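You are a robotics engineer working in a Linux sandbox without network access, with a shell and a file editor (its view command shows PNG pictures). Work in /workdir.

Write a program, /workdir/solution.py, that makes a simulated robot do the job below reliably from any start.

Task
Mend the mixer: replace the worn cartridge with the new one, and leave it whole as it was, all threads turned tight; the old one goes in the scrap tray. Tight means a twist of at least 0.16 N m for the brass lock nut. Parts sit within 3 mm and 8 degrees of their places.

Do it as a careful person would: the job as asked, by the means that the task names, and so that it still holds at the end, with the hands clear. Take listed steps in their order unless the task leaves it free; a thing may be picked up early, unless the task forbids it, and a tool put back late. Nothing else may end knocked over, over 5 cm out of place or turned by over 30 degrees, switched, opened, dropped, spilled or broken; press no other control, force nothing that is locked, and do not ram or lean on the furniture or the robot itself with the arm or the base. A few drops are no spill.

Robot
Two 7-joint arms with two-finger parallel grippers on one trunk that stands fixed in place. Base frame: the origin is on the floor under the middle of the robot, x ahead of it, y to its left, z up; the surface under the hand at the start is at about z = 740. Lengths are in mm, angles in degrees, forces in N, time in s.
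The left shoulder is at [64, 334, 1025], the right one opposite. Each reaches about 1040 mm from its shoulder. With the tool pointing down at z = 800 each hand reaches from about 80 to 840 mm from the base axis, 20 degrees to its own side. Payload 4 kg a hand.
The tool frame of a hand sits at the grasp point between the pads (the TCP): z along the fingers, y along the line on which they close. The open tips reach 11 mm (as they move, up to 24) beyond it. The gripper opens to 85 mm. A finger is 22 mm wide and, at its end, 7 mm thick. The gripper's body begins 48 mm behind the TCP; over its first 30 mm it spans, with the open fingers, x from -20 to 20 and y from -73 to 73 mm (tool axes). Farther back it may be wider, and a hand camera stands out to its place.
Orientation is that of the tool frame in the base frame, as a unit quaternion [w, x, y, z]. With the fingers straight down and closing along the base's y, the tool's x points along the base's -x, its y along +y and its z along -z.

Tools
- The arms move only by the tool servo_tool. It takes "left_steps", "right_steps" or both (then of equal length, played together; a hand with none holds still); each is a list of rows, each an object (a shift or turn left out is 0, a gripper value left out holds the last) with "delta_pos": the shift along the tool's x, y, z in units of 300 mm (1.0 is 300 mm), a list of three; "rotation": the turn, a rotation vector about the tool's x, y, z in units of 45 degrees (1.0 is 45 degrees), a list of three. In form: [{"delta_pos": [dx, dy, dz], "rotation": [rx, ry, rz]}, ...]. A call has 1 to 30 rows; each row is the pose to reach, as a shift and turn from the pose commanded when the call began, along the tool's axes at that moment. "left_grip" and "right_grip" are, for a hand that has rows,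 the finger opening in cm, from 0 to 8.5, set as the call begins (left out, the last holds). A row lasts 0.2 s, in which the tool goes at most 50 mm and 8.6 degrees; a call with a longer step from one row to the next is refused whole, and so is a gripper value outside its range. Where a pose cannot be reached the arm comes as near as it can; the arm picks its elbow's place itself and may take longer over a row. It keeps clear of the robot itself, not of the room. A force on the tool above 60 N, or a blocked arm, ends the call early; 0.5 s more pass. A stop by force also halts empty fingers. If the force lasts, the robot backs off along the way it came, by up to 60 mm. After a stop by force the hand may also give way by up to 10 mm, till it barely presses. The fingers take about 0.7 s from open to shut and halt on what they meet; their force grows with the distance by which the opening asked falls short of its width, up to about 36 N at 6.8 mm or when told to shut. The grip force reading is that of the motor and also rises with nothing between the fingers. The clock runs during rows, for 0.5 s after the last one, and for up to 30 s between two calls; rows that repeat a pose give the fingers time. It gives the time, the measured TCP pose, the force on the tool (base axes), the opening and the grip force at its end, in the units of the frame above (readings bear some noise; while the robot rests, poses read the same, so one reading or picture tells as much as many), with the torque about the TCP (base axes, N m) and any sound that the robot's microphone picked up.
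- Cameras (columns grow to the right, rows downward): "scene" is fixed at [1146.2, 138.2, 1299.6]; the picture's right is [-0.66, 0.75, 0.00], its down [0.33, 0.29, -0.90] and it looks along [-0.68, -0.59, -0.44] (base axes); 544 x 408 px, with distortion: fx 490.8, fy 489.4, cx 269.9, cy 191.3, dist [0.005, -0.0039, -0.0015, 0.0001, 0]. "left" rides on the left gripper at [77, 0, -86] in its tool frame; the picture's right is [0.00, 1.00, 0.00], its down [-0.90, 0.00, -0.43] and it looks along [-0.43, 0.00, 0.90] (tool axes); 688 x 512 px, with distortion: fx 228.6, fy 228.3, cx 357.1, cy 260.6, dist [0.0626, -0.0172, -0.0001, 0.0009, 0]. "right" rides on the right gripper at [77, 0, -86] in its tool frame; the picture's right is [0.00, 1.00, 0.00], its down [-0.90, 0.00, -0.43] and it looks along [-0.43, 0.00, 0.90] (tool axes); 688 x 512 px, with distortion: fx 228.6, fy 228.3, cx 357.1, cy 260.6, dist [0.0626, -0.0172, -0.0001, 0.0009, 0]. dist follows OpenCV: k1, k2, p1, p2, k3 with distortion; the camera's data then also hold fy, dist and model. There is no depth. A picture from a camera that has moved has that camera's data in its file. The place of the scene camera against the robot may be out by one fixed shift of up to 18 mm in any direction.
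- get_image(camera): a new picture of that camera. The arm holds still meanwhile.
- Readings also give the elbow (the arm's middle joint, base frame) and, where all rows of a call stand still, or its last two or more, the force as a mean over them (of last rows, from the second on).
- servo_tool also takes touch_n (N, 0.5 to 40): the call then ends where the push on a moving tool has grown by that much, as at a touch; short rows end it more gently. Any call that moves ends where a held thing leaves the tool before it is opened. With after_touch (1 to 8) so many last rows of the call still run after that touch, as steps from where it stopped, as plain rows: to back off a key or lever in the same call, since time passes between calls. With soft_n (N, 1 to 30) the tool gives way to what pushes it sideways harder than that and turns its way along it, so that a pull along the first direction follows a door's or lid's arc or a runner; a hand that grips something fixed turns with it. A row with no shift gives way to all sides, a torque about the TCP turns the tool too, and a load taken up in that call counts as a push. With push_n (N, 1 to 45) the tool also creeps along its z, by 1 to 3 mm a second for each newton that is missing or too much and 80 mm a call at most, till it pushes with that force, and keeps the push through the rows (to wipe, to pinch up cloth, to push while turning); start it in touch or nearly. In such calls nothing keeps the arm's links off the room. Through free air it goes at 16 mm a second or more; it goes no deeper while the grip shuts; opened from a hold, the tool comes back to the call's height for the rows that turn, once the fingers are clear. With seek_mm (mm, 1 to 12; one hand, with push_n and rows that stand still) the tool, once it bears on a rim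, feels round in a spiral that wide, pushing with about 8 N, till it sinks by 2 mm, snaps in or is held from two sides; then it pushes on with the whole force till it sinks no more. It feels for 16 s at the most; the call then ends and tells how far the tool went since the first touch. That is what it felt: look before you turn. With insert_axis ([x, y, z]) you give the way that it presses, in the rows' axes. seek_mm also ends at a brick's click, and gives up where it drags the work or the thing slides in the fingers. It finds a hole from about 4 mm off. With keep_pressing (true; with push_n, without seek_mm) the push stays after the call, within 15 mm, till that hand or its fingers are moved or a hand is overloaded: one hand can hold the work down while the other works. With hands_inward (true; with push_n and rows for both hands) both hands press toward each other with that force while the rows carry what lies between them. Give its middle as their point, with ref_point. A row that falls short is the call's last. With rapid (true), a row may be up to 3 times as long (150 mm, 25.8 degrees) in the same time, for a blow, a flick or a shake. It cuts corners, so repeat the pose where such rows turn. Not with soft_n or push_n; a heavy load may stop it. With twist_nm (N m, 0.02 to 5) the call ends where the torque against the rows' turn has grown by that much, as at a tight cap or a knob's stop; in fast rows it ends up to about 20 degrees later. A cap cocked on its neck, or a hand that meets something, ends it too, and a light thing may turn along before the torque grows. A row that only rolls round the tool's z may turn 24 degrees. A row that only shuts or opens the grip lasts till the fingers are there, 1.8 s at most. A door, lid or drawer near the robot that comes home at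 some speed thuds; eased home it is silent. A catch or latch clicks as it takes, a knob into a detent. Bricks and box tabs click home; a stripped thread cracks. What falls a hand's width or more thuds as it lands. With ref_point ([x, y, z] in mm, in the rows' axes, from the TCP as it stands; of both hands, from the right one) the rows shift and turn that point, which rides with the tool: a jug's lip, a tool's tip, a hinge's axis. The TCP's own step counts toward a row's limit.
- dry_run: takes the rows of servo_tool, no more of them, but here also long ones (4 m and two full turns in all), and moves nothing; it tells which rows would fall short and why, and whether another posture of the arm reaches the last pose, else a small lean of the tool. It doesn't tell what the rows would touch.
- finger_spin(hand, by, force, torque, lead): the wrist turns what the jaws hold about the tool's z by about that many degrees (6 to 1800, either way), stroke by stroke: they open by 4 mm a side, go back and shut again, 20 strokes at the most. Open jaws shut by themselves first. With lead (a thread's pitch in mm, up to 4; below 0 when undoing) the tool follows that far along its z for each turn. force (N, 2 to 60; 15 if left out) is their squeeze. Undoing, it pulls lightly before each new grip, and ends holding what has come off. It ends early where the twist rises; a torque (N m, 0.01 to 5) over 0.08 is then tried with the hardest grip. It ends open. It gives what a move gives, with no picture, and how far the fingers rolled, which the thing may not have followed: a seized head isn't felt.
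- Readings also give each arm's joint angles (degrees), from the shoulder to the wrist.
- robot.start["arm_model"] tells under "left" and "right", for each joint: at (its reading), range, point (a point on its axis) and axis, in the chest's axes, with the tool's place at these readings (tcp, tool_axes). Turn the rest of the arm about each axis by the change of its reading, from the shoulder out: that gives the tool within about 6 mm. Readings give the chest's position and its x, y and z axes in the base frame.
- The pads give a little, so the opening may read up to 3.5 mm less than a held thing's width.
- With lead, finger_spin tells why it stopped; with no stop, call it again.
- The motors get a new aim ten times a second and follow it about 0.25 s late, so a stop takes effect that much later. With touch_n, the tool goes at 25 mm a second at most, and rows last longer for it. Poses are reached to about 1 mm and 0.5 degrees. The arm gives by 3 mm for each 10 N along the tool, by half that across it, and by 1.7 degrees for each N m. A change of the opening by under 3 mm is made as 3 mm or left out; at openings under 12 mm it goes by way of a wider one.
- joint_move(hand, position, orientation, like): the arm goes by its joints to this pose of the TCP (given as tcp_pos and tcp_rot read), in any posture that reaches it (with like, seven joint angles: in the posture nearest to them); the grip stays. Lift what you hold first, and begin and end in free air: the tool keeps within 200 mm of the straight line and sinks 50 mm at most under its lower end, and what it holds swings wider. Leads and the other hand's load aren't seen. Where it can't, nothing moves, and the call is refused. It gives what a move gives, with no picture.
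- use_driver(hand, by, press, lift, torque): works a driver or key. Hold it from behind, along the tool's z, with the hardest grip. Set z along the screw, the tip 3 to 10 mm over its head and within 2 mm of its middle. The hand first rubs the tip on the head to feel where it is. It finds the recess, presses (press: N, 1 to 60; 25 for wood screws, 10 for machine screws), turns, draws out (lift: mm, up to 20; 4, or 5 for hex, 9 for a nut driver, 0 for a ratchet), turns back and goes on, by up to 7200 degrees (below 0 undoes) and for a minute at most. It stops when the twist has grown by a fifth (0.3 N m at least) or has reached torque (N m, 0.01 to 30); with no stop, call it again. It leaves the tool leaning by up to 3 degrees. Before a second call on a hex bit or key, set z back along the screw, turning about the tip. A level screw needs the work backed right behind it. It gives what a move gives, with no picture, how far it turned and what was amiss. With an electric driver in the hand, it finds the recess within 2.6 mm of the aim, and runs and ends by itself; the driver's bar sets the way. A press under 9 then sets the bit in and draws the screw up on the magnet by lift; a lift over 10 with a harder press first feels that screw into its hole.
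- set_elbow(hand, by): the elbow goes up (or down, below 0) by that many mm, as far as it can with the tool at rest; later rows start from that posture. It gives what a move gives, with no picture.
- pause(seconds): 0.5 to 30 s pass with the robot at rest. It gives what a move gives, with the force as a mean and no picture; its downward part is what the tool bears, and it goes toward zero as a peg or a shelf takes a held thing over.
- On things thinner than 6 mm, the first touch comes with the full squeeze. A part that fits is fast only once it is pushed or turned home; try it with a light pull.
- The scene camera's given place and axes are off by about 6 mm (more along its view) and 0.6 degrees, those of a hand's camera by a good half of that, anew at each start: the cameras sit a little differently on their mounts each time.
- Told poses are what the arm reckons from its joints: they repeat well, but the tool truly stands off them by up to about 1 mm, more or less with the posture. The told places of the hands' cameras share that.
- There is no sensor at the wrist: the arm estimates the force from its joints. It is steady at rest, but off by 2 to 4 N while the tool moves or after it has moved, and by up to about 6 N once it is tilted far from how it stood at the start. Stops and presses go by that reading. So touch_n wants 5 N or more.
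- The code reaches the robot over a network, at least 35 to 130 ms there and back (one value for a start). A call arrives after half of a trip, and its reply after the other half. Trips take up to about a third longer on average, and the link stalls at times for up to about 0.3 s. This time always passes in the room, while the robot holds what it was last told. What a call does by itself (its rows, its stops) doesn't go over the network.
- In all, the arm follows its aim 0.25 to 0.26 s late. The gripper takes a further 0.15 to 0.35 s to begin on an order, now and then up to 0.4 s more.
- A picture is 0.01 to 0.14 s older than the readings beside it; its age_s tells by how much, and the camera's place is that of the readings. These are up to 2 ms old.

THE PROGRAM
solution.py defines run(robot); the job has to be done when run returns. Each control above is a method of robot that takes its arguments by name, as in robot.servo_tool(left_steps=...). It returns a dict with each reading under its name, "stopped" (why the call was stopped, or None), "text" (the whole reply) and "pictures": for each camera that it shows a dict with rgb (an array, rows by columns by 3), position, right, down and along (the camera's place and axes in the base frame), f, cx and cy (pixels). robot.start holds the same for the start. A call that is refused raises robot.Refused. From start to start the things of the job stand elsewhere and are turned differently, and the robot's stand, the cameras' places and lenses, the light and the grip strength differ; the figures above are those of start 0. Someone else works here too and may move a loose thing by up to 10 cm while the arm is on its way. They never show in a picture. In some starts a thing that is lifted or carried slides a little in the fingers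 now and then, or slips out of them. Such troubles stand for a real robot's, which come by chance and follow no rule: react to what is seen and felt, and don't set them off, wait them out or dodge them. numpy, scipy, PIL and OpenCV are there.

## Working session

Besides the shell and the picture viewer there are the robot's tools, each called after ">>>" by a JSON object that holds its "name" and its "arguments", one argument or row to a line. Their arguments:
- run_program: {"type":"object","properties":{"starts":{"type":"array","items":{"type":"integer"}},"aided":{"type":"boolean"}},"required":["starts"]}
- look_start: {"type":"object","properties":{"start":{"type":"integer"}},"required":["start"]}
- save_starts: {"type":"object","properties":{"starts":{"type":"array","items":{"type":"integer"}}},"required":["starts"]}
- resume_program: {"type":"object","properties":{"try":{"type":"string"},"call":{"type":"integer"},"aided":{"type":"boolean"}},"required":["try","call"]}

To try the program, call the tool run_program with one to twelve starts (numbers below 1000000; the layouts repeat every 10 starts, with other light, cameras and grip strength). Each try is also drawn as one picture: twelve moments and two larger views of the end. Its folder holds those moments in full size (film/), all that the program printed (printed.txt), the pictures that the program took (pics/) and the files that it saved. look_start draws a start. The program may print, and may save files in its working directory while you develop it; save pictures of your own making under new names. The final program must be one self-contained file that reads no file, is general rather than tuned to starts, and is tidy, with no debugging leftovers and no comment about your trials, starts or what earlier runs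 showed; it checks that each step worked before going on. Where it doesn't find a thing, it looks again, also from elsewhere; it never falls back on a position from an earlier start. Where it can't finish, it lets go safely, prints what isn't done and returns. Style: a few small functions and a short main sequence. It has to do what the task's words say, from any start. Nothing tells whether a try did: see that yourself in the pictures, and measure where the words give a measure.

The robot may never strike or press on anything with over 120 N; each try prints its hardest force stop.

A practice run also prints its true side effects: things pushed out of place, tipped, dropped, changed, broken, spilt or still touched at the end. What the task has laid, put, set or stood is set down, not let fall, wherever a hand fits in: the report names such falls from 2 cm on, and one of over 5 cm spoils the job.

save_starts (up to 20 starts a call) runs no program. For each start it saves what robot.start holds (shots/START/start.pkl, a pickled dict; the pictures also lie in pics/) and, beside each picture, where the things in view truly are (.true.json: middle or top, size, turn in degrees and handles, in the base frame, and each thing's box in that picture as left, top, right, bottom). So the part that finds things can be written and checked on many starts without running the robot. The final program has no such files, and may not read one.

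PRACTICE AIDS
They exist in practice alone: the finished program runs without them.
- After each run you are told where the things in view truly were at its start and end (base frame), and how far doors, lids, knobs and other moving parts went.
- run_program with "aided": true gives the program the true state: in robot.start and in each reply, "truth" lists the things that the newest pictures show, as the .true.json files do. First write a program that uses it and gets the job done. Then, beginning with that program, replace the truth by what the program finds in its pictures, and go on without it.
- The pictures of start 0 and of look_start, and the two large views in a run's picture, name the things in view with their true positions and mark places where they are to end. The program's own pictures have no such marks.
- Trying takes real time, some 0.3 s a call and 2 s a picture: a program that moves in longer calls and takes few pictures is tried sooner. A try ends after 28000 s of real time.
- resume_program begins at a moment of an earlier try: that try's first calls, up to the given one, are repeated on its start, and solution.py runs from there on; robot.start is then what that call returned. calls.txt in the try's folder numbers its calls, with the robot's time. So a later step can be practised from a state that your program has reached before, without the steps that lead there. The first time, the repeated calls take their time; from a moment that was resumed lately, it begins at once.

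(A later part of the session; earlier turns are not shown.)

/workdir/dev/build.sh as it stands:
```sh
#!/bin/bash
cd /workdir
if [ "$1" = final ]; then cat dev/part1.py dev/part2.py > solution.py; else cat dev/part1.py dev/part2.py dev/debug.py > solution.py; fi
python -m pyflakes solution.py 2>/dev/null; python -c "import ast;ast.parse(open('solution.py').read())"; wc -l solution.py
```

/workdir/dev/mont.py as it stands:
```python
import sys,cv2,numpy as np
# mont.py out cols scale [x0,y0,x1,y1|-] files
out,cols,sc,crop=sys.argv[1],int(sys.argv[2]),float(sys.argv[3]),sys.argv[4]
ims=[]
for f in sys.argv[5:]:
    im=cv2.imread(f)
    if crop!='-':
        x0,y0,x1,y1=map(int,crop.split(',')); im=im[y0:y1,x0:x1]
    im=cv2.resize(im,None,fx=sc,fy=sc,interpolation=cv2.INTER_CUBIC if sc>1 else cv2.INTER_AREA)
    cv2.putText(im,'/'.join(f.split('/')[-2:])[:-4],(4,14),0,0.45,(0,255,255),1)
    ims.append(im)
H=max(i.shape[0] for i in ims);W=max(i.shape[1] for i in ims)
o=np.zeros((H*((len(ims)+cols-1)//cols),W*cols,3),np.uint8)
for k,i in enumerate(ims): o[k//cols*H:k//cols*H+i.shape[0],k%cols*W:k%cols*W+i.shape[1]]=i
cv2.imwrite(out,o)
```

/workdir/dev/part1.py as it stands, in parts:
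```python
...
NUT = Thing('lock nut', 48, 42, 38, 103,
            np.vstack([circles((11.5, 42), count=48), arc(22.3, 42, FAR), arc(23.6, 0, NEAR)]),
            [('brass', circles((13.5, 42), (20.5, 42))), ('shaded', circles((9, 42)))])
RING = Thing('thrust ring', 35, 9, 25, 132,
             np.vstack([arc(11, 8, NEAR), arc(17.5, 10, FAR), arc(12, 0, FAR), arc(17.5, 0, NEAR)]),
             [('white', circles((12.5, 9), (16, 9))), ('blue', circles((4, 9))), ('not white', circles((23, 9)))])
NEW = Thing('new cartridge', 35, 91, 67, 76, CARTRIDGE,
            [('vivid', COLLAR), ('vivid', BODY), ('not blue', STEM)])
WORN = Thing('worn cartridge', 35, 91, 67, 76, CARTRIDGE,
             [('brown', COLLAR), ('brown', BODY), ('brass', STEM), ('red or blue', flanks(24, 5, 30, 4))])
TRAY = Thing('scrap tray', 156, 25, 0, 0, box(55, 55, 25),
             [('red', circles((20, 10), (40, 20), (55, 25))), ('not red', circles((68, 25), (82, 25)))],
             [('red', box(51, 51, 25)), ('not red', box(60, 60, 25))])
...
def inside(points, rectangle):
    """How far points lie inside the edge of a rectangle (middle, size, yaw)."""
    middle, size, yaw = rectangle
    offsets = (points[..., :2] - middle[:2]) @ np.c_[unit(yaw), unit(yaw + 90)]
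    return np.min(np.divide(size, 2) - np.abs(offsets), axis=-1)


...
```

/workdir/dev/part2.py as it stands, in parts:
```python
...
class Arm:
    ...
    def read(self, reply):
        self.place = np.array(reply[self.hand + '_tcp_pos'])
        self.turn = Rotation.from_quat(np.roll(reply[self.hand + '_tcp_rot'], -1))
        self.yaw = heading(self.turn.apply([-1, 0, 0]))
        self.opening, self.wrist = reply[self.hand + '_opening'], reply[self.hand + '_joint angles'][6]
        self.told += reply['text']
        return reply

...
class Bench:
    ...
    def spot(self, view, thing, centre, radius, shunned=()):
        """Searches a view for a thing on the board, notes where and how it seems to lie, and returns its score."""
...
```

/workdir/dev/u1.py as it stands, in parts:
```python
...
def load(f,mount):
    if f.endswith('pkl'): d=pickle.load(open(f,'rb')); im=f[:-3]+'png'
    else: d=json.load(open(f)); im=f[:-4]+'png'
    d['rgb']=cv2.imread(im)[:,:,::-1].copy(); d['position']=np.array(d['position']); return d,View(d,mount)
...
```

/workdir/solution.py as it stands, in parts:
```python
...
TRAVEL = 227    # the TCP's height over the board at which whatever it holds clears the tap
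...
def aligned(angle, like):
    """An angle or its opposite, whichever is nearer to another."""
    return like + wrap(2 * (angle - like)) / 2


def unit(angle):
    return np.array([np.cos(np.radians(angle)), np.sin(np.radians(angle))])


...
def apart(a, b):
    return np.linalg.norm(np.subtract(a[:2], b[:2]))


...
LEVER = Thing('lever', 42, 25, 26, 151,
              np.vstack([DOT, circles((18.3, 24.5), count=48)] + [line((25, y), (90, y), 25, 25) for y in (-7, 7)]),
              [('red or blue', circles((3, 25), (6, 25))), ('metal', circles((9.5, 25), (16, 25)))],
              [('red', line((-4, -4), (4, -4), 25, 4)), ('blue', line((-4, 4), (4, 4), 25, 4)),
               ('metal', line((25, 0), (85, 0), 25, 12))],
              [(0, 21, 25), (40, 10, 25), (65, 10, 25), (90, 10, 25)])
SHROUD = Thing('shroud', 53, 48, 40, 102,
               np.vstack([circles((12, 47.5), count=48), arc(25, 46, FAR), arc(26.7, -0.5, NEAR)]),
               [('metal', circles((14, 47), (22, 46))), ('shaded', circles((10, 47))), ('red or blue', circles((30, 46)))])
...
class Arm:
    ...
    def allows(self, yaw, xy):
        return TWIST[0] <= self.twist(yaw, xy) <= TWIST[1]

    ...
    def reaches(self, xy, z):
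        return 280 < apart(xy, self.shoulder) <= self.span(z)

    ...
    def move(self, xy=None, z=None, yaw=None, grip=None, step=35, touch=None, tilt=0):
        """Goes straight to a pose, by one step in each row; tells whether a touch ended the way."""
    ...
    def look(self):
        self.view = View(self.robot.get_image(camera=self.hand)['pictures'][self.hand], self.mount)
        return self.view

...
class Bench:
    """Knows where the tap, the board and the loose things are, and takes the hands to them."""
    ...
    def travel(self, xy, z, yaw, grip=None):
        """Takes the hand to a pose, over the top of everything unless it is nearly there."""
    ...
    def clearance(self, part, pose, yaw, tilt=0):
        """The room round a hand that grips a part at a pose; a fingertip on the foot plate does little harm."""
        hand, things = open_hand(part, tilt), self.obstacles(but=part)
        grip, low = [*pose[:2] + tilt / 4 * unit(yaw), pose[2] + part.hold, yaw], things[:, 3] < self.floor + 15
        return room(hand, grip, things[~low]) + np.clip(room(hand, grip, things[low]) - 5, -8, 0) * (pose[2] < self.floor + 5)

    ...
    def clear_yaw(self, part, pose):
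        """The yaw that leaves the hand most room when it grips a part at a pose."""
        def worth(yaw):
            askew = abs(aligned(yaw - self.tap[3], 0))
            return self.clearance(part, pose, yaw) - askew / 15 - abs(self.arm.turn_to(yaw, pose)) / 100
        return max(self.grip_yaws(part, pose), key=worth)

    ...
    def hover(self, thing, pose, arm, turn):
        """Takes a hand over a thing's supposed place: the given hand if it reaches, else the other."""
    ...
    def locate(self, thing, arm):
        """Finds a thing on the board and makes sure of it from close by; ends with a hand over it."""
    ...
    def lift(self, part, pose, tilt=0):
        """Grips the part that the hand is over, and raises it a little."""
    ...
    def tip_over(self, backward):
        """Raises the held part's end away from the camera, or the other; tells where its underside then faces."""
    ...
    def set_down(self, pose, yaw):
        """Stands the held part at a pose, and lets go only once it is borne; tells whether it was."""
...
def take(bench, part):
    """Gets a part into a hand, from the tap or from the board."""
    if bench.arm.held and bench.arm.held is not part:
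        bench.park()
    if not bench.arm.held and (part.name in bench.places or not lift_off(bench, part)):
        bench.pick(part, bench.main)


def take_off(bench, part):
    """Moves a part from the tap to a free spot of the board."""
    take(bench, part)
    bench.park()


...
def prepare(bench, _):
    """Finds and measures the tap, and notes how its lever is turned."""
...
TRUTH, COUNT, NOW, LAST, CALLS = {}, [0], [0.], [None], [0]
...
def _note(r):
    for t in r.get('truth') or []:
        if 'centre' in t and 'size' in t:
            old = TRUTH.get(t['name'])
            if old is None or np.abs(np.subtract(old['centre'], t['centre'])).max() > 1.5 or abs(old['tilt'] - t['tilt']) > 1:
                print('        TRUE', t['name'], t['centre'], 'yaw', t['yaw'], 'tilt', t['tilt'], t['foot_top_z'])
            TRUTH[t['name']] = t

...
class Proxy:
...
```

View /workdir/pics/m.png

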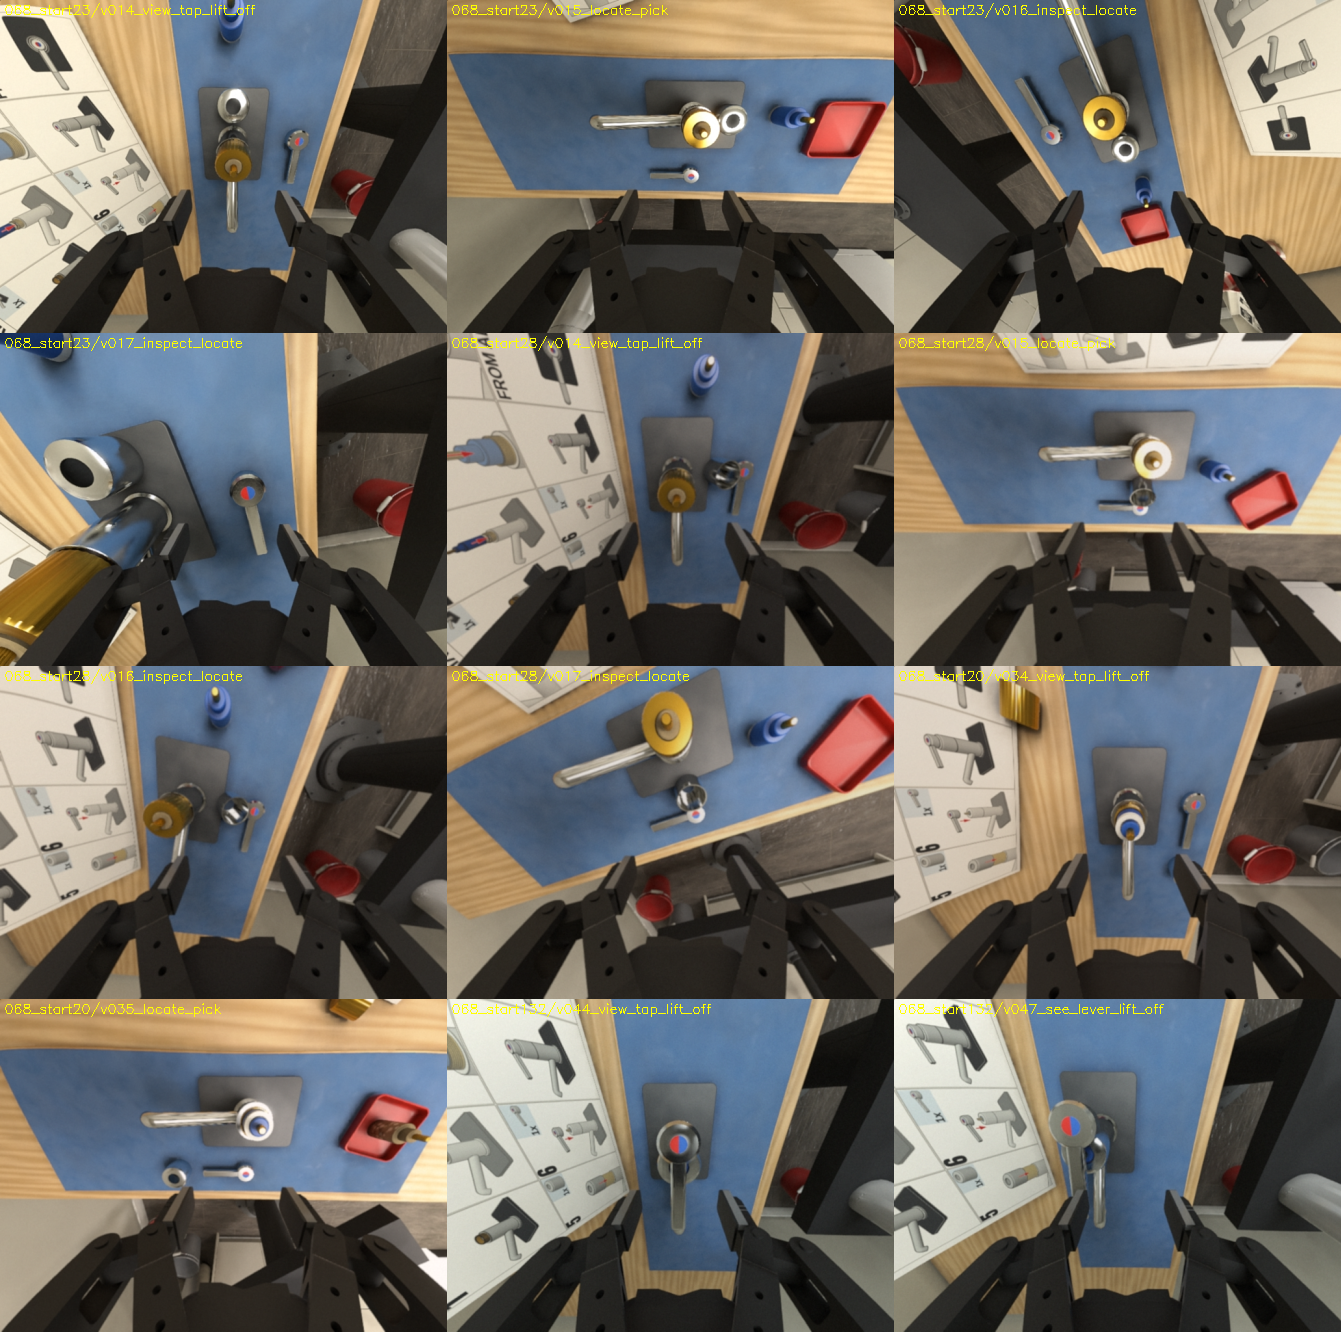

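```bash
cd /workdir/dev; cat u4.py; cat u2.py; cat sample.py; ls ../runs/*/v*.pkl | wc -l; nproc
```

```text
import re
exec(open('/workdir/dev/u1.py').read().split('def job')[0])
NAMES = {'lever': 'tap lever', 'shroud': 'chrome shroud', 'lock nut': 'brass lock nut'}
want=sys.argv[1]; J=[]
for r in range(20,30):
    fs=sorted(glob.glob(f'/workdir/runs/046_start{r}/v*.pkl'))
    for l in open(f'/workdir/runs/046_start{r}/printed.txt'):
        m=re.match(r'SAMPLE (.*?) +s +\S+ call (\d+) pic (\d+) along +(\S+) across +(\S+) z +(\S+) tilt (\S+)',l)
        if m and m[1]==want and 0<float(m[6])<90: J+=[(r,fs[int(m[3])+k],fs[int(m[3])-1],l[22:100]) for k in (-3,-1)]
def job(a):
    r,f,ft,l=a; B,m=bench(f'046_start{r}'); d,v=load(f,m); t=pickle.load(open(ft,'rb'))['truth'][NAMES.get(want,want)]
    part=[p for p in PARTS if p.name==want][0]; c=np.array(t['centre'][:2])+(38*unit(t['yaw']) if part is LEVER else 0)
    s=B.spot(v,part,c,120); p=B.places.get(want)
    im=(np.exp(v.logs)-15).clip(0,255).astype(np.uint8)[:,:,::-1].copy(); k=4; big=cv2.resize(im,None,fx=k,fy=k,interpolation=cv2.INTER_CUBIC)
    if s:
        for q in v.pixels(placed(B.forms[want].edges,p[None]))[0][::3]: cv2.circle(big,tuple(((q+.5)*k).astype(int)),1,(0,0,255),-1)
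    big=cv2.copyMakeBorder(big,200,200,200,200,cv2.BORDER_CONSTANT); o=np.clip(v.pixels(np.r_[c,t['centre'][2]]).astype(int)*k,0,[688*k,512*k])
    out=big[o[1]:o[1]+400,o[0]:o[0]+400].copy(); cv2.putText(out,f'{r} {f[-25:-15]} {s:.2f}',(5,15),0,.6,(0,255,255),1)
    return f"{r} {l} s {s:.2f} {p[:2]-c if s else ''} {B.forms[want].fallen}",out
if __name__=='__main__':
    R=Pool(2).map(job,J); print(*[r[0] for r in R],sep='\n'); ims=[r[1] for r in R]; ims+=[ims[0]*0]*(-len(ims)%4)
    cv2.imwrite('/tmp/a.png',np.vstack([np.hstack(ims[i:i+4]) for i in range(0,len(ims),4)]))
import sys,pickle,glob,cv2,json,numpy as np
from multiprocessing import Pool
exec(open('/workdir/dev/u1.py').read().split('def job')[0])
def job(a):
    f,run=a; B,m=bench(run); d,v=load(f,m if f.endswith('pkl') else np.zeros(6))
    for t,n in ((SHROUD,'chrome shroud'),(NUT,'brass lock nut'),(RING,'thrust ring')):
        if n in d.get('truth',{}): B.places[t.name]=np.r_[d['truth'][n]['centre'][:2],B.floor,0]
    s=B.spot(v,LEVER,B.tap,450); p=B.places.get('lever')
    im=(np.exp(v.logs)-15).clip(0,255).astype(np.uint8)[:,:,::-1].copy()
    if p is None: return im[:300,:300]
    c=v.pixels(np.r_[p[:2],p[2]+25]).astype(int)
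    k=3; big=cv2.resize(im,None,fx=k,fy=k,interpolation=cv2.INTER_CUBIC)
    for q in v.pixels(placed(B.forms['lever'].edges,p[None]))[0][::2]: cv2.circle(big,tuple(((q+.5)*k).astype(int)),1,(0,0,255),-1)
    big=cv2.copyMakeBorder(big,200,200,200,200,cv2.BORDER_CONSTANT); c=np.clip(c*k,0,[688*k,512*k])
    out=big[c[1]:c[1]+400,c[0]:c[0]+400].copy(); cv2.putText(out,f'{f.split("runs/")[1][4:24]} {s:.2f}',(5,15),0,.5,(0,255,255),1); return out
g=lambda p: sorted(glob.glob('/workdir/runs/'+p))[0]
J=[(g('046_start21/v012*.pkl'),'046_start21'),(g('046_start23/v014*.pkl'),'046_start23'),(g('046_start25/v019*.pkl'),'046_start25'),(g('046_start29/v012*.pkl'),'046_start29'),(g('046_start29/v014*.pkl'),'046_start29'),
 (g('045_start120/pics/050*.json'),'046_start20'),(g('045_start120/pics/073*.json'),'046_start20')]+[(g(f'045_start124/pics/0{k}*.json'),'046_start24') for k in (47,52,69,76,80)]
if __name__=='__main__':
    r=Pool(2).map(job,J); r=[cv2.resize(x,(400,400)) for x in r]
    cv2.imwrite('/tmp/u2.png',np.vstack([np.hstack(r[i:i+4]) for i in (0,4,8)]))


def run(robot):
    _note(robot.start)
    rng = np.random.default_rng(int(time.time() * 1000) % 100000)
    bench = Bench(Proxy(robot)); prepare(bench, None); arm = bench.arm
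    pickle.dump(({k: v for k, v in vars(bench).items() if k not in ('robot', 'arms', 'arm', 'main', "forms")}, [a.mount for a in bench.arms],
                 [bench.arms.index(a) for a in (bench.arm, bench.main)], TRUTH), open('state02.pkl', 'wb'))
    for part in (LEVER, SHROUD, NUT, RING, WORN):
        try:
            for k in range(3):
                if not lift_off(bench, part): break
                spot = bench.free_spot(part, bench.tap[3]); way = unit(heading(spot[:2] - arm.aim[:2]))
                s = rng.uniform(-45, 45)
                arm.held = None
                if s < -15:
                    arm.move(z=arm.aim[2] - rng.uniform(15, 30)); arm.move(z=bench.floor + TRAVEL, step=10, grip=part.width + 7)
                else:
                    if s < 0: arm.servo([{'delta_pos': (arm.aim_turn.inv().apply([*(way * d), 0]) / 300).tolist()} for d in (0, 35, 70, 70)], part.width + 7); arm.settle()
                    else:
                        arm.move(arm.aim[:2] + s * way); arm.move(arm.aim[:2] + 70 * way, grip=part.width + 7)
                time.sleep(1); call = CALLS[0]
                view = bench.view_tap(85); bench.robot.get_image(camera='scene')
                bench.travel(bench.tap, bench.floor + TRAVEL + 20, bench.tap[3] + 90); arm.look()
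                t = TRUTH[NAMES.get(part.name, part.name)]
                off = np.array([unit(bench.tap[3]), unit(bench.tap[3] + 90)]) @ (t['centre'][:2] - bench.tap[:2])
                print(f"SAMPLE {part.name:14s} s {s:4.0f} call {call} pic {COUNT[0]} along {off[0]:5.0f} across {off[1]:5.0f} z {t['centre'][2] - bench.floor:4.0f} tilt {t['tilt']} yaw {wrap(t['yaw'] - bench.tap[3] - 180):.0f} foot {np.subtract(t['foot_top_z'], bench.floor).round()}")
                if t['centre'][2] - bench.floor < 90 or np.hypot(*off) > 45: break
        except Stuck as e:
            print('SAMPLE stuck', e); break
    print(' ' * 2600)
4253
2
```

```bash
cd /workdir; cat dev/u1.py | head -20; cat > dev/plate.py <<'E'


def run(robot):
    _note(robot.start)
    rng = np.random.default_rng(int(time.time() * 1000) % 100000)
    bench = Bench(Proxy(robot)); prepare(bench, None); arm = bench.arm
    take_off(bench, LEVER)
    pickle.dump(({k: v for k, v in vars(bench).items() if k not in ('robot', 'arms', 'arm', 'main', "forms")}, [a.mount for a in bench.arms],
                 [bench.arms.index(a) for a in (bench.arm, bench.main)], TRUTH), open('state02.pkl', 'wb'))
    take(bench, SHROUD)
    axes = np.array([unit(bench.tap[3]), unit(bench.tap[3] + 90)])
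    try:
      for n in range(3):
        for k in range(2):
            form = arm.held
            for _ in range(3000):
                p = np.r_[bench.tap[:2] + [rng.uniform(-92, 60), rng.uniform(-62, 62)] @ axes, bench.floor + 10, rng.uniform(0, 360)]
                if apart(p, bench.tap) > 60 and arm.allows(p[3], p) and arm.reaches(p, bench.floor + TRAVEL) and bench.clearance(form, p, p[3]) > 0: break
            bench.set_down(p, p[3]); arm.move(z=bench.floor + TRAVEL)
            bench.travel(bench.board[0], bench.floor + TRAVEL + 20, bench.tap[3] + 90); arm.look()
            t = TRUTH['chrome shroud']; p[:2] = t['centre'][:2]; bench.places['shroud'] = p
            print('SAMPLE', n, axes @ (p[:2] - bench.tap[:2]), t['tilt'], COUNT[0])
            for turn in (120, 0):
                bench.hover(SHROUD, p, arm, turn); arm.look()
            bench.travel(p, bench.floor + TRAVEL, p[3], form.width + 22); bench.lift(form, p)
        if n < 2:
            bench.held_turn = 0
            top = bench.tip_over(False)
            pose = bench.locate(SHROUD, arm); form = bench.forms['shroud']
            if form.rolls: pose[3] = aligned(pose[3], top)
            yaw = bench.clear_yaw(form, pose); bench.travel(pose, bench.floor + TRAVEL, yaw); bench.lift(form, pose)
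    except Stuck as e:
        print('SAMPLE stuck', e)
    print(' ' * 2600)
E
dev/build.sh; cat dev/plate.py >> solution.py
```

```text
import sys,pickle,glob,cv2,json,numpy as np
from multiprocessing import Pool
exec(open('/workdir/dev/part1.py').read()+open('/workdir/dev/part2.py').read())
np.set_printoptions(precision=1,suppress=True)
def load(f,mount):
    if f.endswith('pkl'): d=pickle.load(open(f,'rb')); im=f[:-3]+'png'
    else: d=json.load(open(f)); im=f[:-4]+'png'
    d['rgb']=cv2.imread(im)[:,:,::-1].copy(); d['position']=np.array(d['position']); return d,View(d,mount)
def bench(run,state='02'):
    b,m,w,_=pickle.load(open(f'/workdir/runs/{run}/state{state}.pkl','rb')); B=Bench.__new__(Bench); vars(B).update(b); B.forms={t.name:t for t in (*PARTS,TRAY)}; return B,m[w[1]]
def job(a):
    f,run,hub=a; B,m=bench(run); d,v=load(f,m if f.endswith('pkl') else np.zeros(6))
    if d.get('hand')=='scene': return
    for t,n in ((SHROUD,'chrome shroud'),(NUT,'brass lock nut'),(RING,'thrust ring')):
        if n in d.get('truth',{}): B.places[t.name]=np.r_[d['truth'][n]['centre'][:2],B.floor,0]
    s=B.spot(v,LEVER,B.tap,450); p=B.places.get('lever')
    vis=None if hub is None else bool(v.sees_past(placed(SIGHT_BLOCKS,B.tap[None])[0],25,np.array([[*hub[:2],B.floor+25]]))[0])
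    return f"{f.split('runs/')[1][:34]:34s} vis {vis} s {s:.2f} "+('' if p is None else f"{'UP' if B.forms['lever'].fallen else 'ok'} {p[:2]-hub[:2] if hub is not None else p[:2]} yaw {wrap(p[3]+180*B.forms['lever'].fallen-hub[2]) if hub is not None else 0:.0f}")
J=[]
for s,p in ((21,14),(23,14),(25,19),(29,14)):
1225 solution.py
```

>>> {"name": "run_program", "arguments": {
  "starts": [21,23,26,27],
  "aided": true
}}

```text
start 21: the program ran to its end; ended at 464 s after 216 calls; force stops 0; side effects: mixer shroud is still touched; picture: runs/069_start21/film.png
truly, at the start (base frame, mm): new cartridge middle [399.0, 22.0, 796.0], turned -100.0 degrees; tap lever middle [521.0, 218.0, 913.0], turned -90.0 degrees; chrome shroud middle [521.0, 180.0, 877.0], turned -90.0 degrees; scrap tray top [514.0, -68.0, 755.0], turned -134.0 degrees; mixer tap body middle [521.0, 217.0, 809.0], turned -90.0 degrees; blue work board middle [476.0, 210.0, 745.0], turned -90.0 degrees; scrap tray middle [514.0, -68.0, 763.0], turned 46.0 degrees
truly, at the end (base frame, mm): new cartridge middle [399.0, 22.0, 796.0], turned -100.0 degrees; tap lever middle [403.0, 297.0, 763.0], turned -90.0 degrees; brass lock nut middle [521.0, 180.0, 875.0], turned -90.0 degrees; chrome shroud middle [465.0, 89.0, 809.0], turned -130.0 degrees; worn cartridge middle [521.0, 180.0, 872.0], turned -90.0 degrees; scrap tray top [514.0, -68.0, 755.0], turned -134.0 degrees; mixer tap body middle [521.0, 217.0, 809.0], turned -90.0 degrees; blue work board middle [476.0, 210.0, 745.0], turned -90.0 degrees; scrap tray middle [514.0, -68.0, 763.0], turned 46.0 degrees; mixer leaflet middle [815.0, 154.0, 873.0], turned -96.0 degrees

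start 23: the program ran to its end; ended at 99 s after 50 calls; force stops 0; side effects: none; picture: runs/069_start23/film.png
truly, at the start (base frame, mm): new cartridge middle [576.0, -145.0, 796.0], turned 130.0 degrees; tap lever middle [571.0, 68.0, 913.0], turned -90.0 degrees; chrome shroud middle [571.0, 30.0, 877.0], turned -90.0 degrees; scrap tray top [546.0, -270.0, 755.0], turned 90.0 degrees; mixer tap body middle [571.0, 67.0, 809.0], turned -90.0 degrees; blue work board middle [526.0, 60.0, 745.0], turned -90.0 degrees; scrap tray middle [546.0, -270.0, 763.0], turned -90.0 degrees
truly, at the end (base frame, mm): new cartridge middle [576.0, -145.0, 796.0], turned 130.0 degrees; tap lever middle [440.0, 68.0, 763.0], turned -89.0 degrees; brass lock nut middle [571.0, 30.0, 875.0], turned -90.0 degrees; chrome shroud middle [750.0, -100.0, 770.0], turned -158.0 degrees; worn cartridge middle [571.0, 30.0, 872.0], turned -90.0 degrees; scrap tray top [546.0, -270.0, 755.0], turned 90.0 degrees; mixer tap body middle [571.0, 67.0, 809.0], turned -90.0 degrees; blue work board middle [526.0, 60.0, 745.0], turned -90.0 degrees; mixer leaflet middle [862.0, 66.0, 873.0], turned -75.0 degrees; scrap tray middle [546.0, -270.0, 763.0], turned -90.0 degrees

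start 26: the program ran to its end; ended at 485 s after 221 calls; force stops 0; side effects: mixer shroud is still touched; picture: runs/069_start26/film.png
truly, at the start (base frame, mm): new cartridge middle [375.0, -446.0, 796.0], turned 24.0 degrees; tap lever middle [593.0, -426.0, 913.0], turned -135.0 degrees; chrome shroud middle [566.0, -453.0, 877.0], turned -135.0 degrees; scrap tray top [336.0, -648.0, 755.0], turned 45.0 degrees; mixer tap body middle [593.0, -427.0, 809.0], turned -135.0 degrees
truly, at the end (base frame, mm): new cartridge middle [375.0, -446.0, 796.0], turned 24.0 degrees; tap lever middle [503.0, -337.0, 763.0], turned -134.0 degrees; brass lock nut middle [566.0, -453.0, 875.0], turned -135.0 degrees; chrome shroud middle [505.0, -517.0, 817.0], turned 68.0 degrees; worn cartridge middle [566.0, -453.0, 872.0], turned -135.0 degrees; scrap tray top [336.0, -648.0, 755.0], turned 45.0 degrees; mixer tap body middle [593.0, -427.0, 809.0], turned -135.0 degrees; blue work board middle [556.0, -400.0, 745.0], turned -135.0 degrees; scrap tray middle [336.0, -648.0, 763.0], turned -135.0 degrees; mixer leaflet middle [781.0, -668.0, 873.0], turned -140.0 degrees

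start 27: the program ran to its end; ended at 250 s after 124 calls; force stops 0; side effects: none; picture: runs/069_start27/film.png
truly, at the start (base frame, mm): new cartridge middle [585.0, -61.0, 796.0], turned -37.0 degrees; tap lever middle [621.0, 118.0, 913.0], turned -90.0 degrees; chrome shroud middle [621.0, 80.0, 877.0], turned -90.0 degrees; scrap tray top [572.0, -189.0, 755.0], turned -180.0 degrees; scrap tray middle [572.0, -189.0, 763.0], turned 0.0 degrees
truly, at the end (base frame, mm): new cartridge middle [585.0, -61.0, 796.0], turned -37.0 degrees; tap lever middle [501.0, 217.0, 763.0], turned -89.0 degrees; brass lock nut middle [621.0, 80.0, 875.0], turned -90.0 degrees; chrome shroud middle [111.0, -176.0, 80.0], turned 114.0 degrees; worn cartridge middle [621.0, 80.0, 872.0], turned -90.0 degrees; scrap tray top [572.0, -189.0, 755.0], turned -180.0 degrees; mixer tap body middle [621.0, 117.0, 809.0], turned -90.0 degrees; blue work board middle [576.0, 110.0, 745.0], turned -90.0 degrees; mixer leaflet middle [899.0, 79.0, 873.0], turned -95.0 degrees; scrap tray middle [572.0, -189.0, 763.0], turned 0.0 degrees
```

```bash
cd /workdir/runs; for r in 069*; do echo "## $r"; grep "SAMPLE" $r/printed.txt | cut -c1-140; done; grep -n "TRUE chrome\|STOP\|^\[" 069_start23/printed.txt | tail -14 | cut -c1-200;  grep -n "TRUE chrome\|STOP\|^\[" 069_start27/printed.txt | tail -14 | cut -c1-200
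```

```text
## 069_start21
SAMPLE 0 [-57.6  57.4] 0 14
SAMPLE 0 [-87.  -11.4] 0 17
SAMPLE 1 [-76.7  28.5] 90 23
SAMPLE 1 [-87.1 -26.4] 89 26
SAMPLE 2 [-89.9  -2.4] 0 30
SAMPLE 2 [-92.6  55.6] 22 33
## 069_start23
SAMPLE stuck the shroud is not in the fingers
## 069_start26
SAMPLE 0 [-81.6 -17.6] 0 14
SAMPLE 0 [-73.7  29.8] 0 17
SAMPLE 1 [-80.9 -21.1] 90 22
SAMPLE 1 [-85.2 -32.4] 90 25
SAMPLE 2 [-76.4  46.8] 180 29
SAMPLE 2 [-88.6  -0.6] 180 32
## 069_start27
SAMPLE 0 [-58.7  62.4] 0 14
SAMPLE 0 [-68.9  40.5] 0 17
SAMPLE 1 [33.1 45.4] 91 22
SAMPLE stuck the shroud is not in the fingers
83:[75.4] feel<new r [440.8  30.6 777.3] yaw 91.1 F [ 0.9  0.5 -1.2] T -0.02 open 42.0 J [  53   47   16   90  -17   45 -119] {'touch_n': 6.5} STOP row 10 (right hand): TOUCH 
85:[76.6] release<set_down r [440.8  30.5 777.3] yaw 91.1 F [ 0.8  0.6 -0.7] T -0.02 open 61.9 J [  53   47   16   90  -17   45 -119] {'right_grip': 6.2}  
86:[77.8] set_down<park r [440.9  30.4 821.4] yaw 91.1 F [-0.2  0.1 -2.7] T -0.02 open 61.9 J [  54   43   18   88  -15   51 -120]   
87:[78.8] travel<hover r [440.9  31.1 821.6] yaw 90.2 F [ 0.1  0.7 -1.8] T 0.03 open 65.3 J [  54   43   18   88  -15   51 -121] {'right_grip': 6.4}  
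89:[78.8] look v012_inspect_locate
95:[83.4] rise<travel r [441.   30.7 978.7] yaw 90.2 F [1.  0.6 0.2] T -0.14 open 65.3 J [  56   33   21   75  -11   74 -124]   
96:[85.0] travel<view_tap r [570.8  30.9 977.4] yaw 89.8 F [-1.   2.2 -2.1] T -0.04 open 73.2 J [  42   48   20   46  -15   87 -118] {'right_grip': 7.3}  
99:[85.0] look v013_view_tap_lift_off
106:[87.9] lift_off<take r [571.   30.3 957.7] yaw 89.8 F [ 0.3  1.4 -1.7] T 0.03 open 73.2 J [  43   48   20   50  -15   84 -118]   
107:[91.3] lift_off<take r [571.   30.2 892.7] yaw 89.8 F [-0.5  1.4 -0.6] T 0.00 open 73.2 J [  43   51   20   57  -16   74 -116] {'touch_n': 10}  
108:[93.2] grasp<lift_off r [571.2  30.2 893.1] yaw 89.8 F [-0.2  1.5 -0.6] T 0.01 open 52.8 J [  43   51   20   57  -16   74 -116] {'right_grip': 0.0}  
109:[95.8] lift_off<take r [570.6  29.8 978.2] yaw 89.8 F [-0.8  2.1 -1.9] T -0.40 open 52.8 J [  42   48   20   47  -15   87 -118]   ['heard: pop']
110:[97.2] travel<set_down r [570.4 -40.7 978. ] yaw 89.8 F [ 0.9  0.7 -0.9] T -0.17 open 52.8 J [  39   42   21   59  -14   81 -111]   
111:[98.5] travel<set_down r [631.6 -52.4 978.3] yaw 80.7 F [ 0.7  2.4 -0.1] T 0.08 open 42.0 J [  33   50   22   42  -17   90 -118]  STOP row 3 (right hand): the held thing left the tool; the command
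198:[229.5] travel<set_down l [564.8  32.8 977.3] yaw 34.9 F [ 1.5 -0.2  0. ] T -0.15 open 52.9 J [ 19  44 -25  58  17  82 104]   
199:[231.3] travel<set_down l [564.6  33.4 818.7] yaw 34.9 F [ 1.  -0.8 -0.6] T 0.07 open 52.9 J [ 20  52 -22  72  19  60 102]   
200:[232.8] feel<new l [565.3  32.3 812.9] yaw 34.9 F [ 1.7 -1.6  0.6] T -0.20 open 52.9 J [ 20  52 -21  73  20  59 101] {'touch_n': 6.5} STOP row 4 (left hand): TOUCH 
201:[233.9] feel<new l [565.4  32.8 812.7] yaw 35.0 F [ 1.5 -0.5  1.2] T -0.25 open 52.9 J [ 20  52 -21  73  20  58 101] {'touch_n': 6.5} STOP row 3 (left hand): TOUCH 
203:[235.8] run<<module> l [565.9  33.2 977.8] yaw 34.9 F [ 0.6 -1.2 -0.2] T -0.12 open 52.9 J [ 20  44 -24  58  16  82 105]   
204:[240.4] travel<run l [575.6 115.8 997.5] yaw -179.9 F [ 0.9 -1.3  0.2] T -0.20 open 52.9 J [ 26  36   8  64  -5  80 -19]   
205:        TRUE chrome shroud [577.0, 115.0, 997.0] yaw -130.0 tilt 91 [969.0, 1025.0]
206:[240.4] look v022_run_<module>
208:[244.4] travel<hover l [577.  115.  977.3] yaw 64.7 F [ 1.3 -0.7 -1. ] T -0.04 open 52.9 J [ 14  39 -18  65  11  78  85]   
209:        TRUE chrome shroud [576.0, 112.0, 977.0] yaw 140.0 tilt 90 [949.0, 1004.0]
210:[244.4] look v023_run_<module>
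211:[247.0] travel<hover l [576.7 115.3 977.1] yaw 124.7 F [ 0.3 -0.3 -0.3] T -0.09 open 52.4 J [20 37 -4 66  2 76 31]   
212:[247.0] look v024_run_<module>
213:[250.4] travel<run l [577.7 115.3 977.4] yaw 34.8 F [ 0.1 -0.9 -1.1] T -0.13 open 75.1 J [ 10  40 -25  65  16  78 112] {'left_grip': 7.5}  ['heard: thud, thud']
```

```bash
cd /workdir; python dev/mont.py pics/m.png 4 1 180,60,520,380 runs/069_start21/v0{14,16,23,24,25,28}*.png runs/069_start26/v0{22,24,27,29,31,34}*.png
```

```text
(no output)
```

View /workdir/pics/m.png

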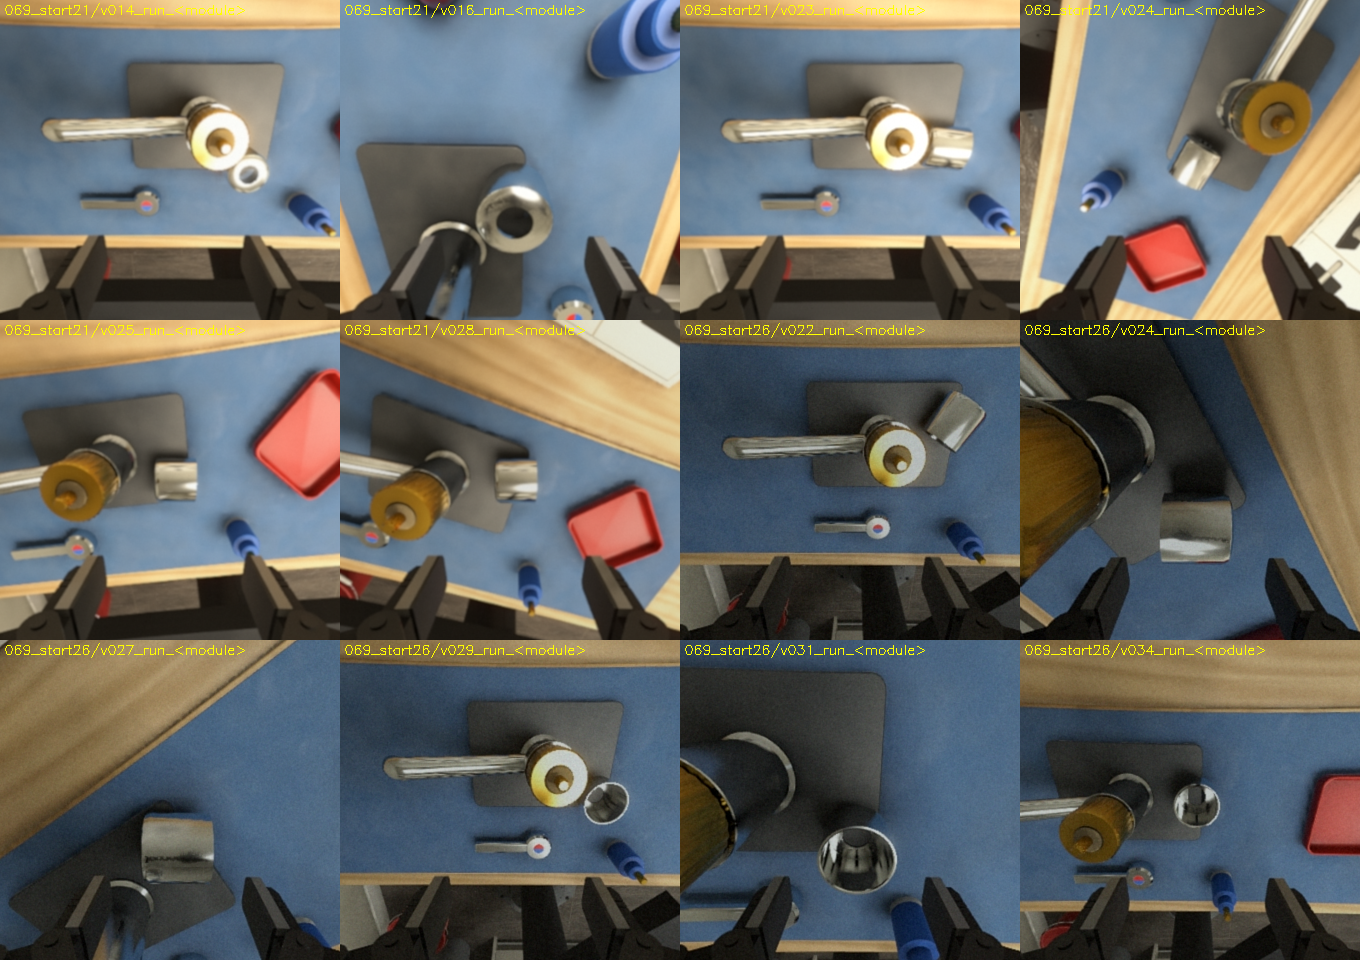

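```bash
cd /workdir/dev; cat > w0.py <<'E'
exec(open('/workdir/dev/u1.py').read().split('def job')[0])
import os
S=[]
for run in sorted(os.listdir('/workdir/runs')):
    if not os.path.exists(f'/workdir/runs/{run}/state02.pkl') or run<'037': continue
    try: B,m=bench(run)
    except Exception as e: continue
    if B.board is None: continue
    for f in sorted(glob.glob(f'/workdir/runs/{run}/v*.pkl')):
        d=pickle.load(open(f,'rb')); t=d['truth'].get('chrome shroud')
        if d['hand']=='scene' or t is None or 'calibrate' in f or 'survey' in f or 'view_tap' in f or 'see_lever' in f: continue
        c=np.array(t['centre'])
        if not B.floor<c[2]<B.floor+42 or inside(c,B.board)<5: continue
        off=apart(d['tcp'],c); high=d['tcp'][2]-B.floor
        kind='hover' if off<25 else 'station' if high>240 and off<260 else None
        if not kind: continue
        plate=inside(c,(B.tap,(190,130),B.tap[3]))>-20
        form=0 if t['tilt']<30 else 2 if t['tilt']>150 else 1
        S.append((run,f,kind,bool(plate),form,tuple(c)))
import collections
seen=collections.Counter(); T=[]
for s in S:
    k=(s[0],s[2],tuple(np.round(np.array(s[5])/8))); seen[k]+=1
    if seen[k]<=(3 if s[3] or s[4] else 1): T.append(s)
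print(collections.Counter((s[2],s[3],s[4]) for s in T)); pickle.dump(T,open('/tmp/shroud.pkl','wb'))
E
python w0.py
```

```text
Counter({('hover', False, 0): 39, ('station', False, 0): 23, ('hover', False, 1): 23, ('hover', True, 0): 22, ('station', True, 0): 12, ('station', False, 1): 9, ('hover', True, 1): 8, ('hover', True, 2): 7, ('station', True, 2): 5, ('station', True, 1): 4, ('hover', False, 2): 3, ('station', False, 2): 1})
```

```bash
cd /workdir/dev; cat > w1.py <<'E'
exec(open('/workdir/dev/u1.py').read().split('def job')[0])
import collections
T=pickle.load(open('/tmp/shroud.pkl','rb'))
NAMES = {'lever': 'tap lever', 'lock nut': 'brass lock nut'}
def job(s):
    run,f,kind,plate,form,c=s; B,m=bench(run); d,v=load(f,m); B.places={}
    for p in (LEVER,NUT,RING,NEW,WORN,TRAY):
        t=d['truth'].get(NAMES.get(p.name,p.name))
        if t and t['centre'][2]<B.floor+60: B.places[p.name]=np.r_[np.array(t['centre'][:2])+(38*unit(t['yaw']) if p is LEVER else 0),B.floor,t['yaw']+180]
    c=np.array(c); r=450 if kind=='station' else 150
    sc=B.spot(v,SHROUD,d['tcp'],r); p=B.places.get('shroud'); fm=B.forms['shroud']; k=0 if not fm.fallen else 1 if fm.marks else 2
    res='none' if not sc else 'place' if apart(p,c)>(25 if kind=='station' else 7) else 'form' if k!=form and kind=='hover' else 'weak' if kind=='hover' and sc<=fm.needs else 'ok'
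    err=apart(p,c) if sc else 0
    s2=B.spot(v,SHROUD,d['tcp'],r,[c+[dx,dy,0] for dx in (-20,0,20) for dy in (-20,0,20)]); fm=B.forms['shroud']; q=B.places.get('shroud')
    return (kind,plate,form),res,f"{f[14:30]} {kind} plate {plate} form {form}->{k} {res} s {sc:.2f} err {err:.0f} second {s2:.2f} {'' if q is None else (np.array([unit(B.tap[3]),unit(B.tap[3]+90)])@(q[:2]-B.tap[:2])).round()} {fm.fallen*(1 if fm.marks else 2)}",s2>fm.needs,s2
if __name__=='__main__':
    R=Pool(2).map(job,T,4); C=collections.defaultdict(collections.Counter)
    for k,res,l,fp,s2 in R: C[k][res]+=1; C[k]['FP']+=int(fp); C[k]['fp']+=int(s2>0)
    for k in sorted(C): print(k,dict(C[k]))
    if len(sys.argv)>1: print(*[l for k,res,l,fp,s2 in R if res!='ok' or fp],sep='\n')
E
time python w1.py
```

```text
('hover', False, 0) {'ok': 39, 'FP': 0, 'fp': 30}
('hover', False, 1) {'weak': 8, 'FP': 0, 'fp': 14, 'ok': 13, 'place': 1, 'form': 1}
('hover', False, 2) {'ok': 3, 'FP': 0, 'fp': 1}
('hover', True, 0) {'weak': 7, 'FP': 0, 'fp': 16, 'ok': 4, 'place': 7, 'form': 4}
('hover', True, 1) {'weak': 5, 'FP': 0, 'fp': 7, 'place': 3}
('hover', True, 2) {'place': 2, 'FP': 0, 'fp': 6, 'weak': 4, 'ok': 1}
('station', False, 0) {'ok': 22, 'FP': 0, 'fp': 23, 'place': 1}
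('station', False, 1) {'place': 3, 'FP': 0, 'fp': 9, 'ok': 6}
('station', False, 2) {'ok': 1, 'FP': 0, 'fp': 1}
('station', True, 0) {'ok': 9, 'FP': 0, 'fp': 12, 'place': 3}
('station', True, 1) {'ok': 3, 'FP': 0, 'fp': 4, 'place': 1}
('station', True, 2) {'ok': 4, 'FP': 0, 'fp': 5, 'place': 1}
real	7m15.318s
user	12m20.036s
sys	1m6.002s
```

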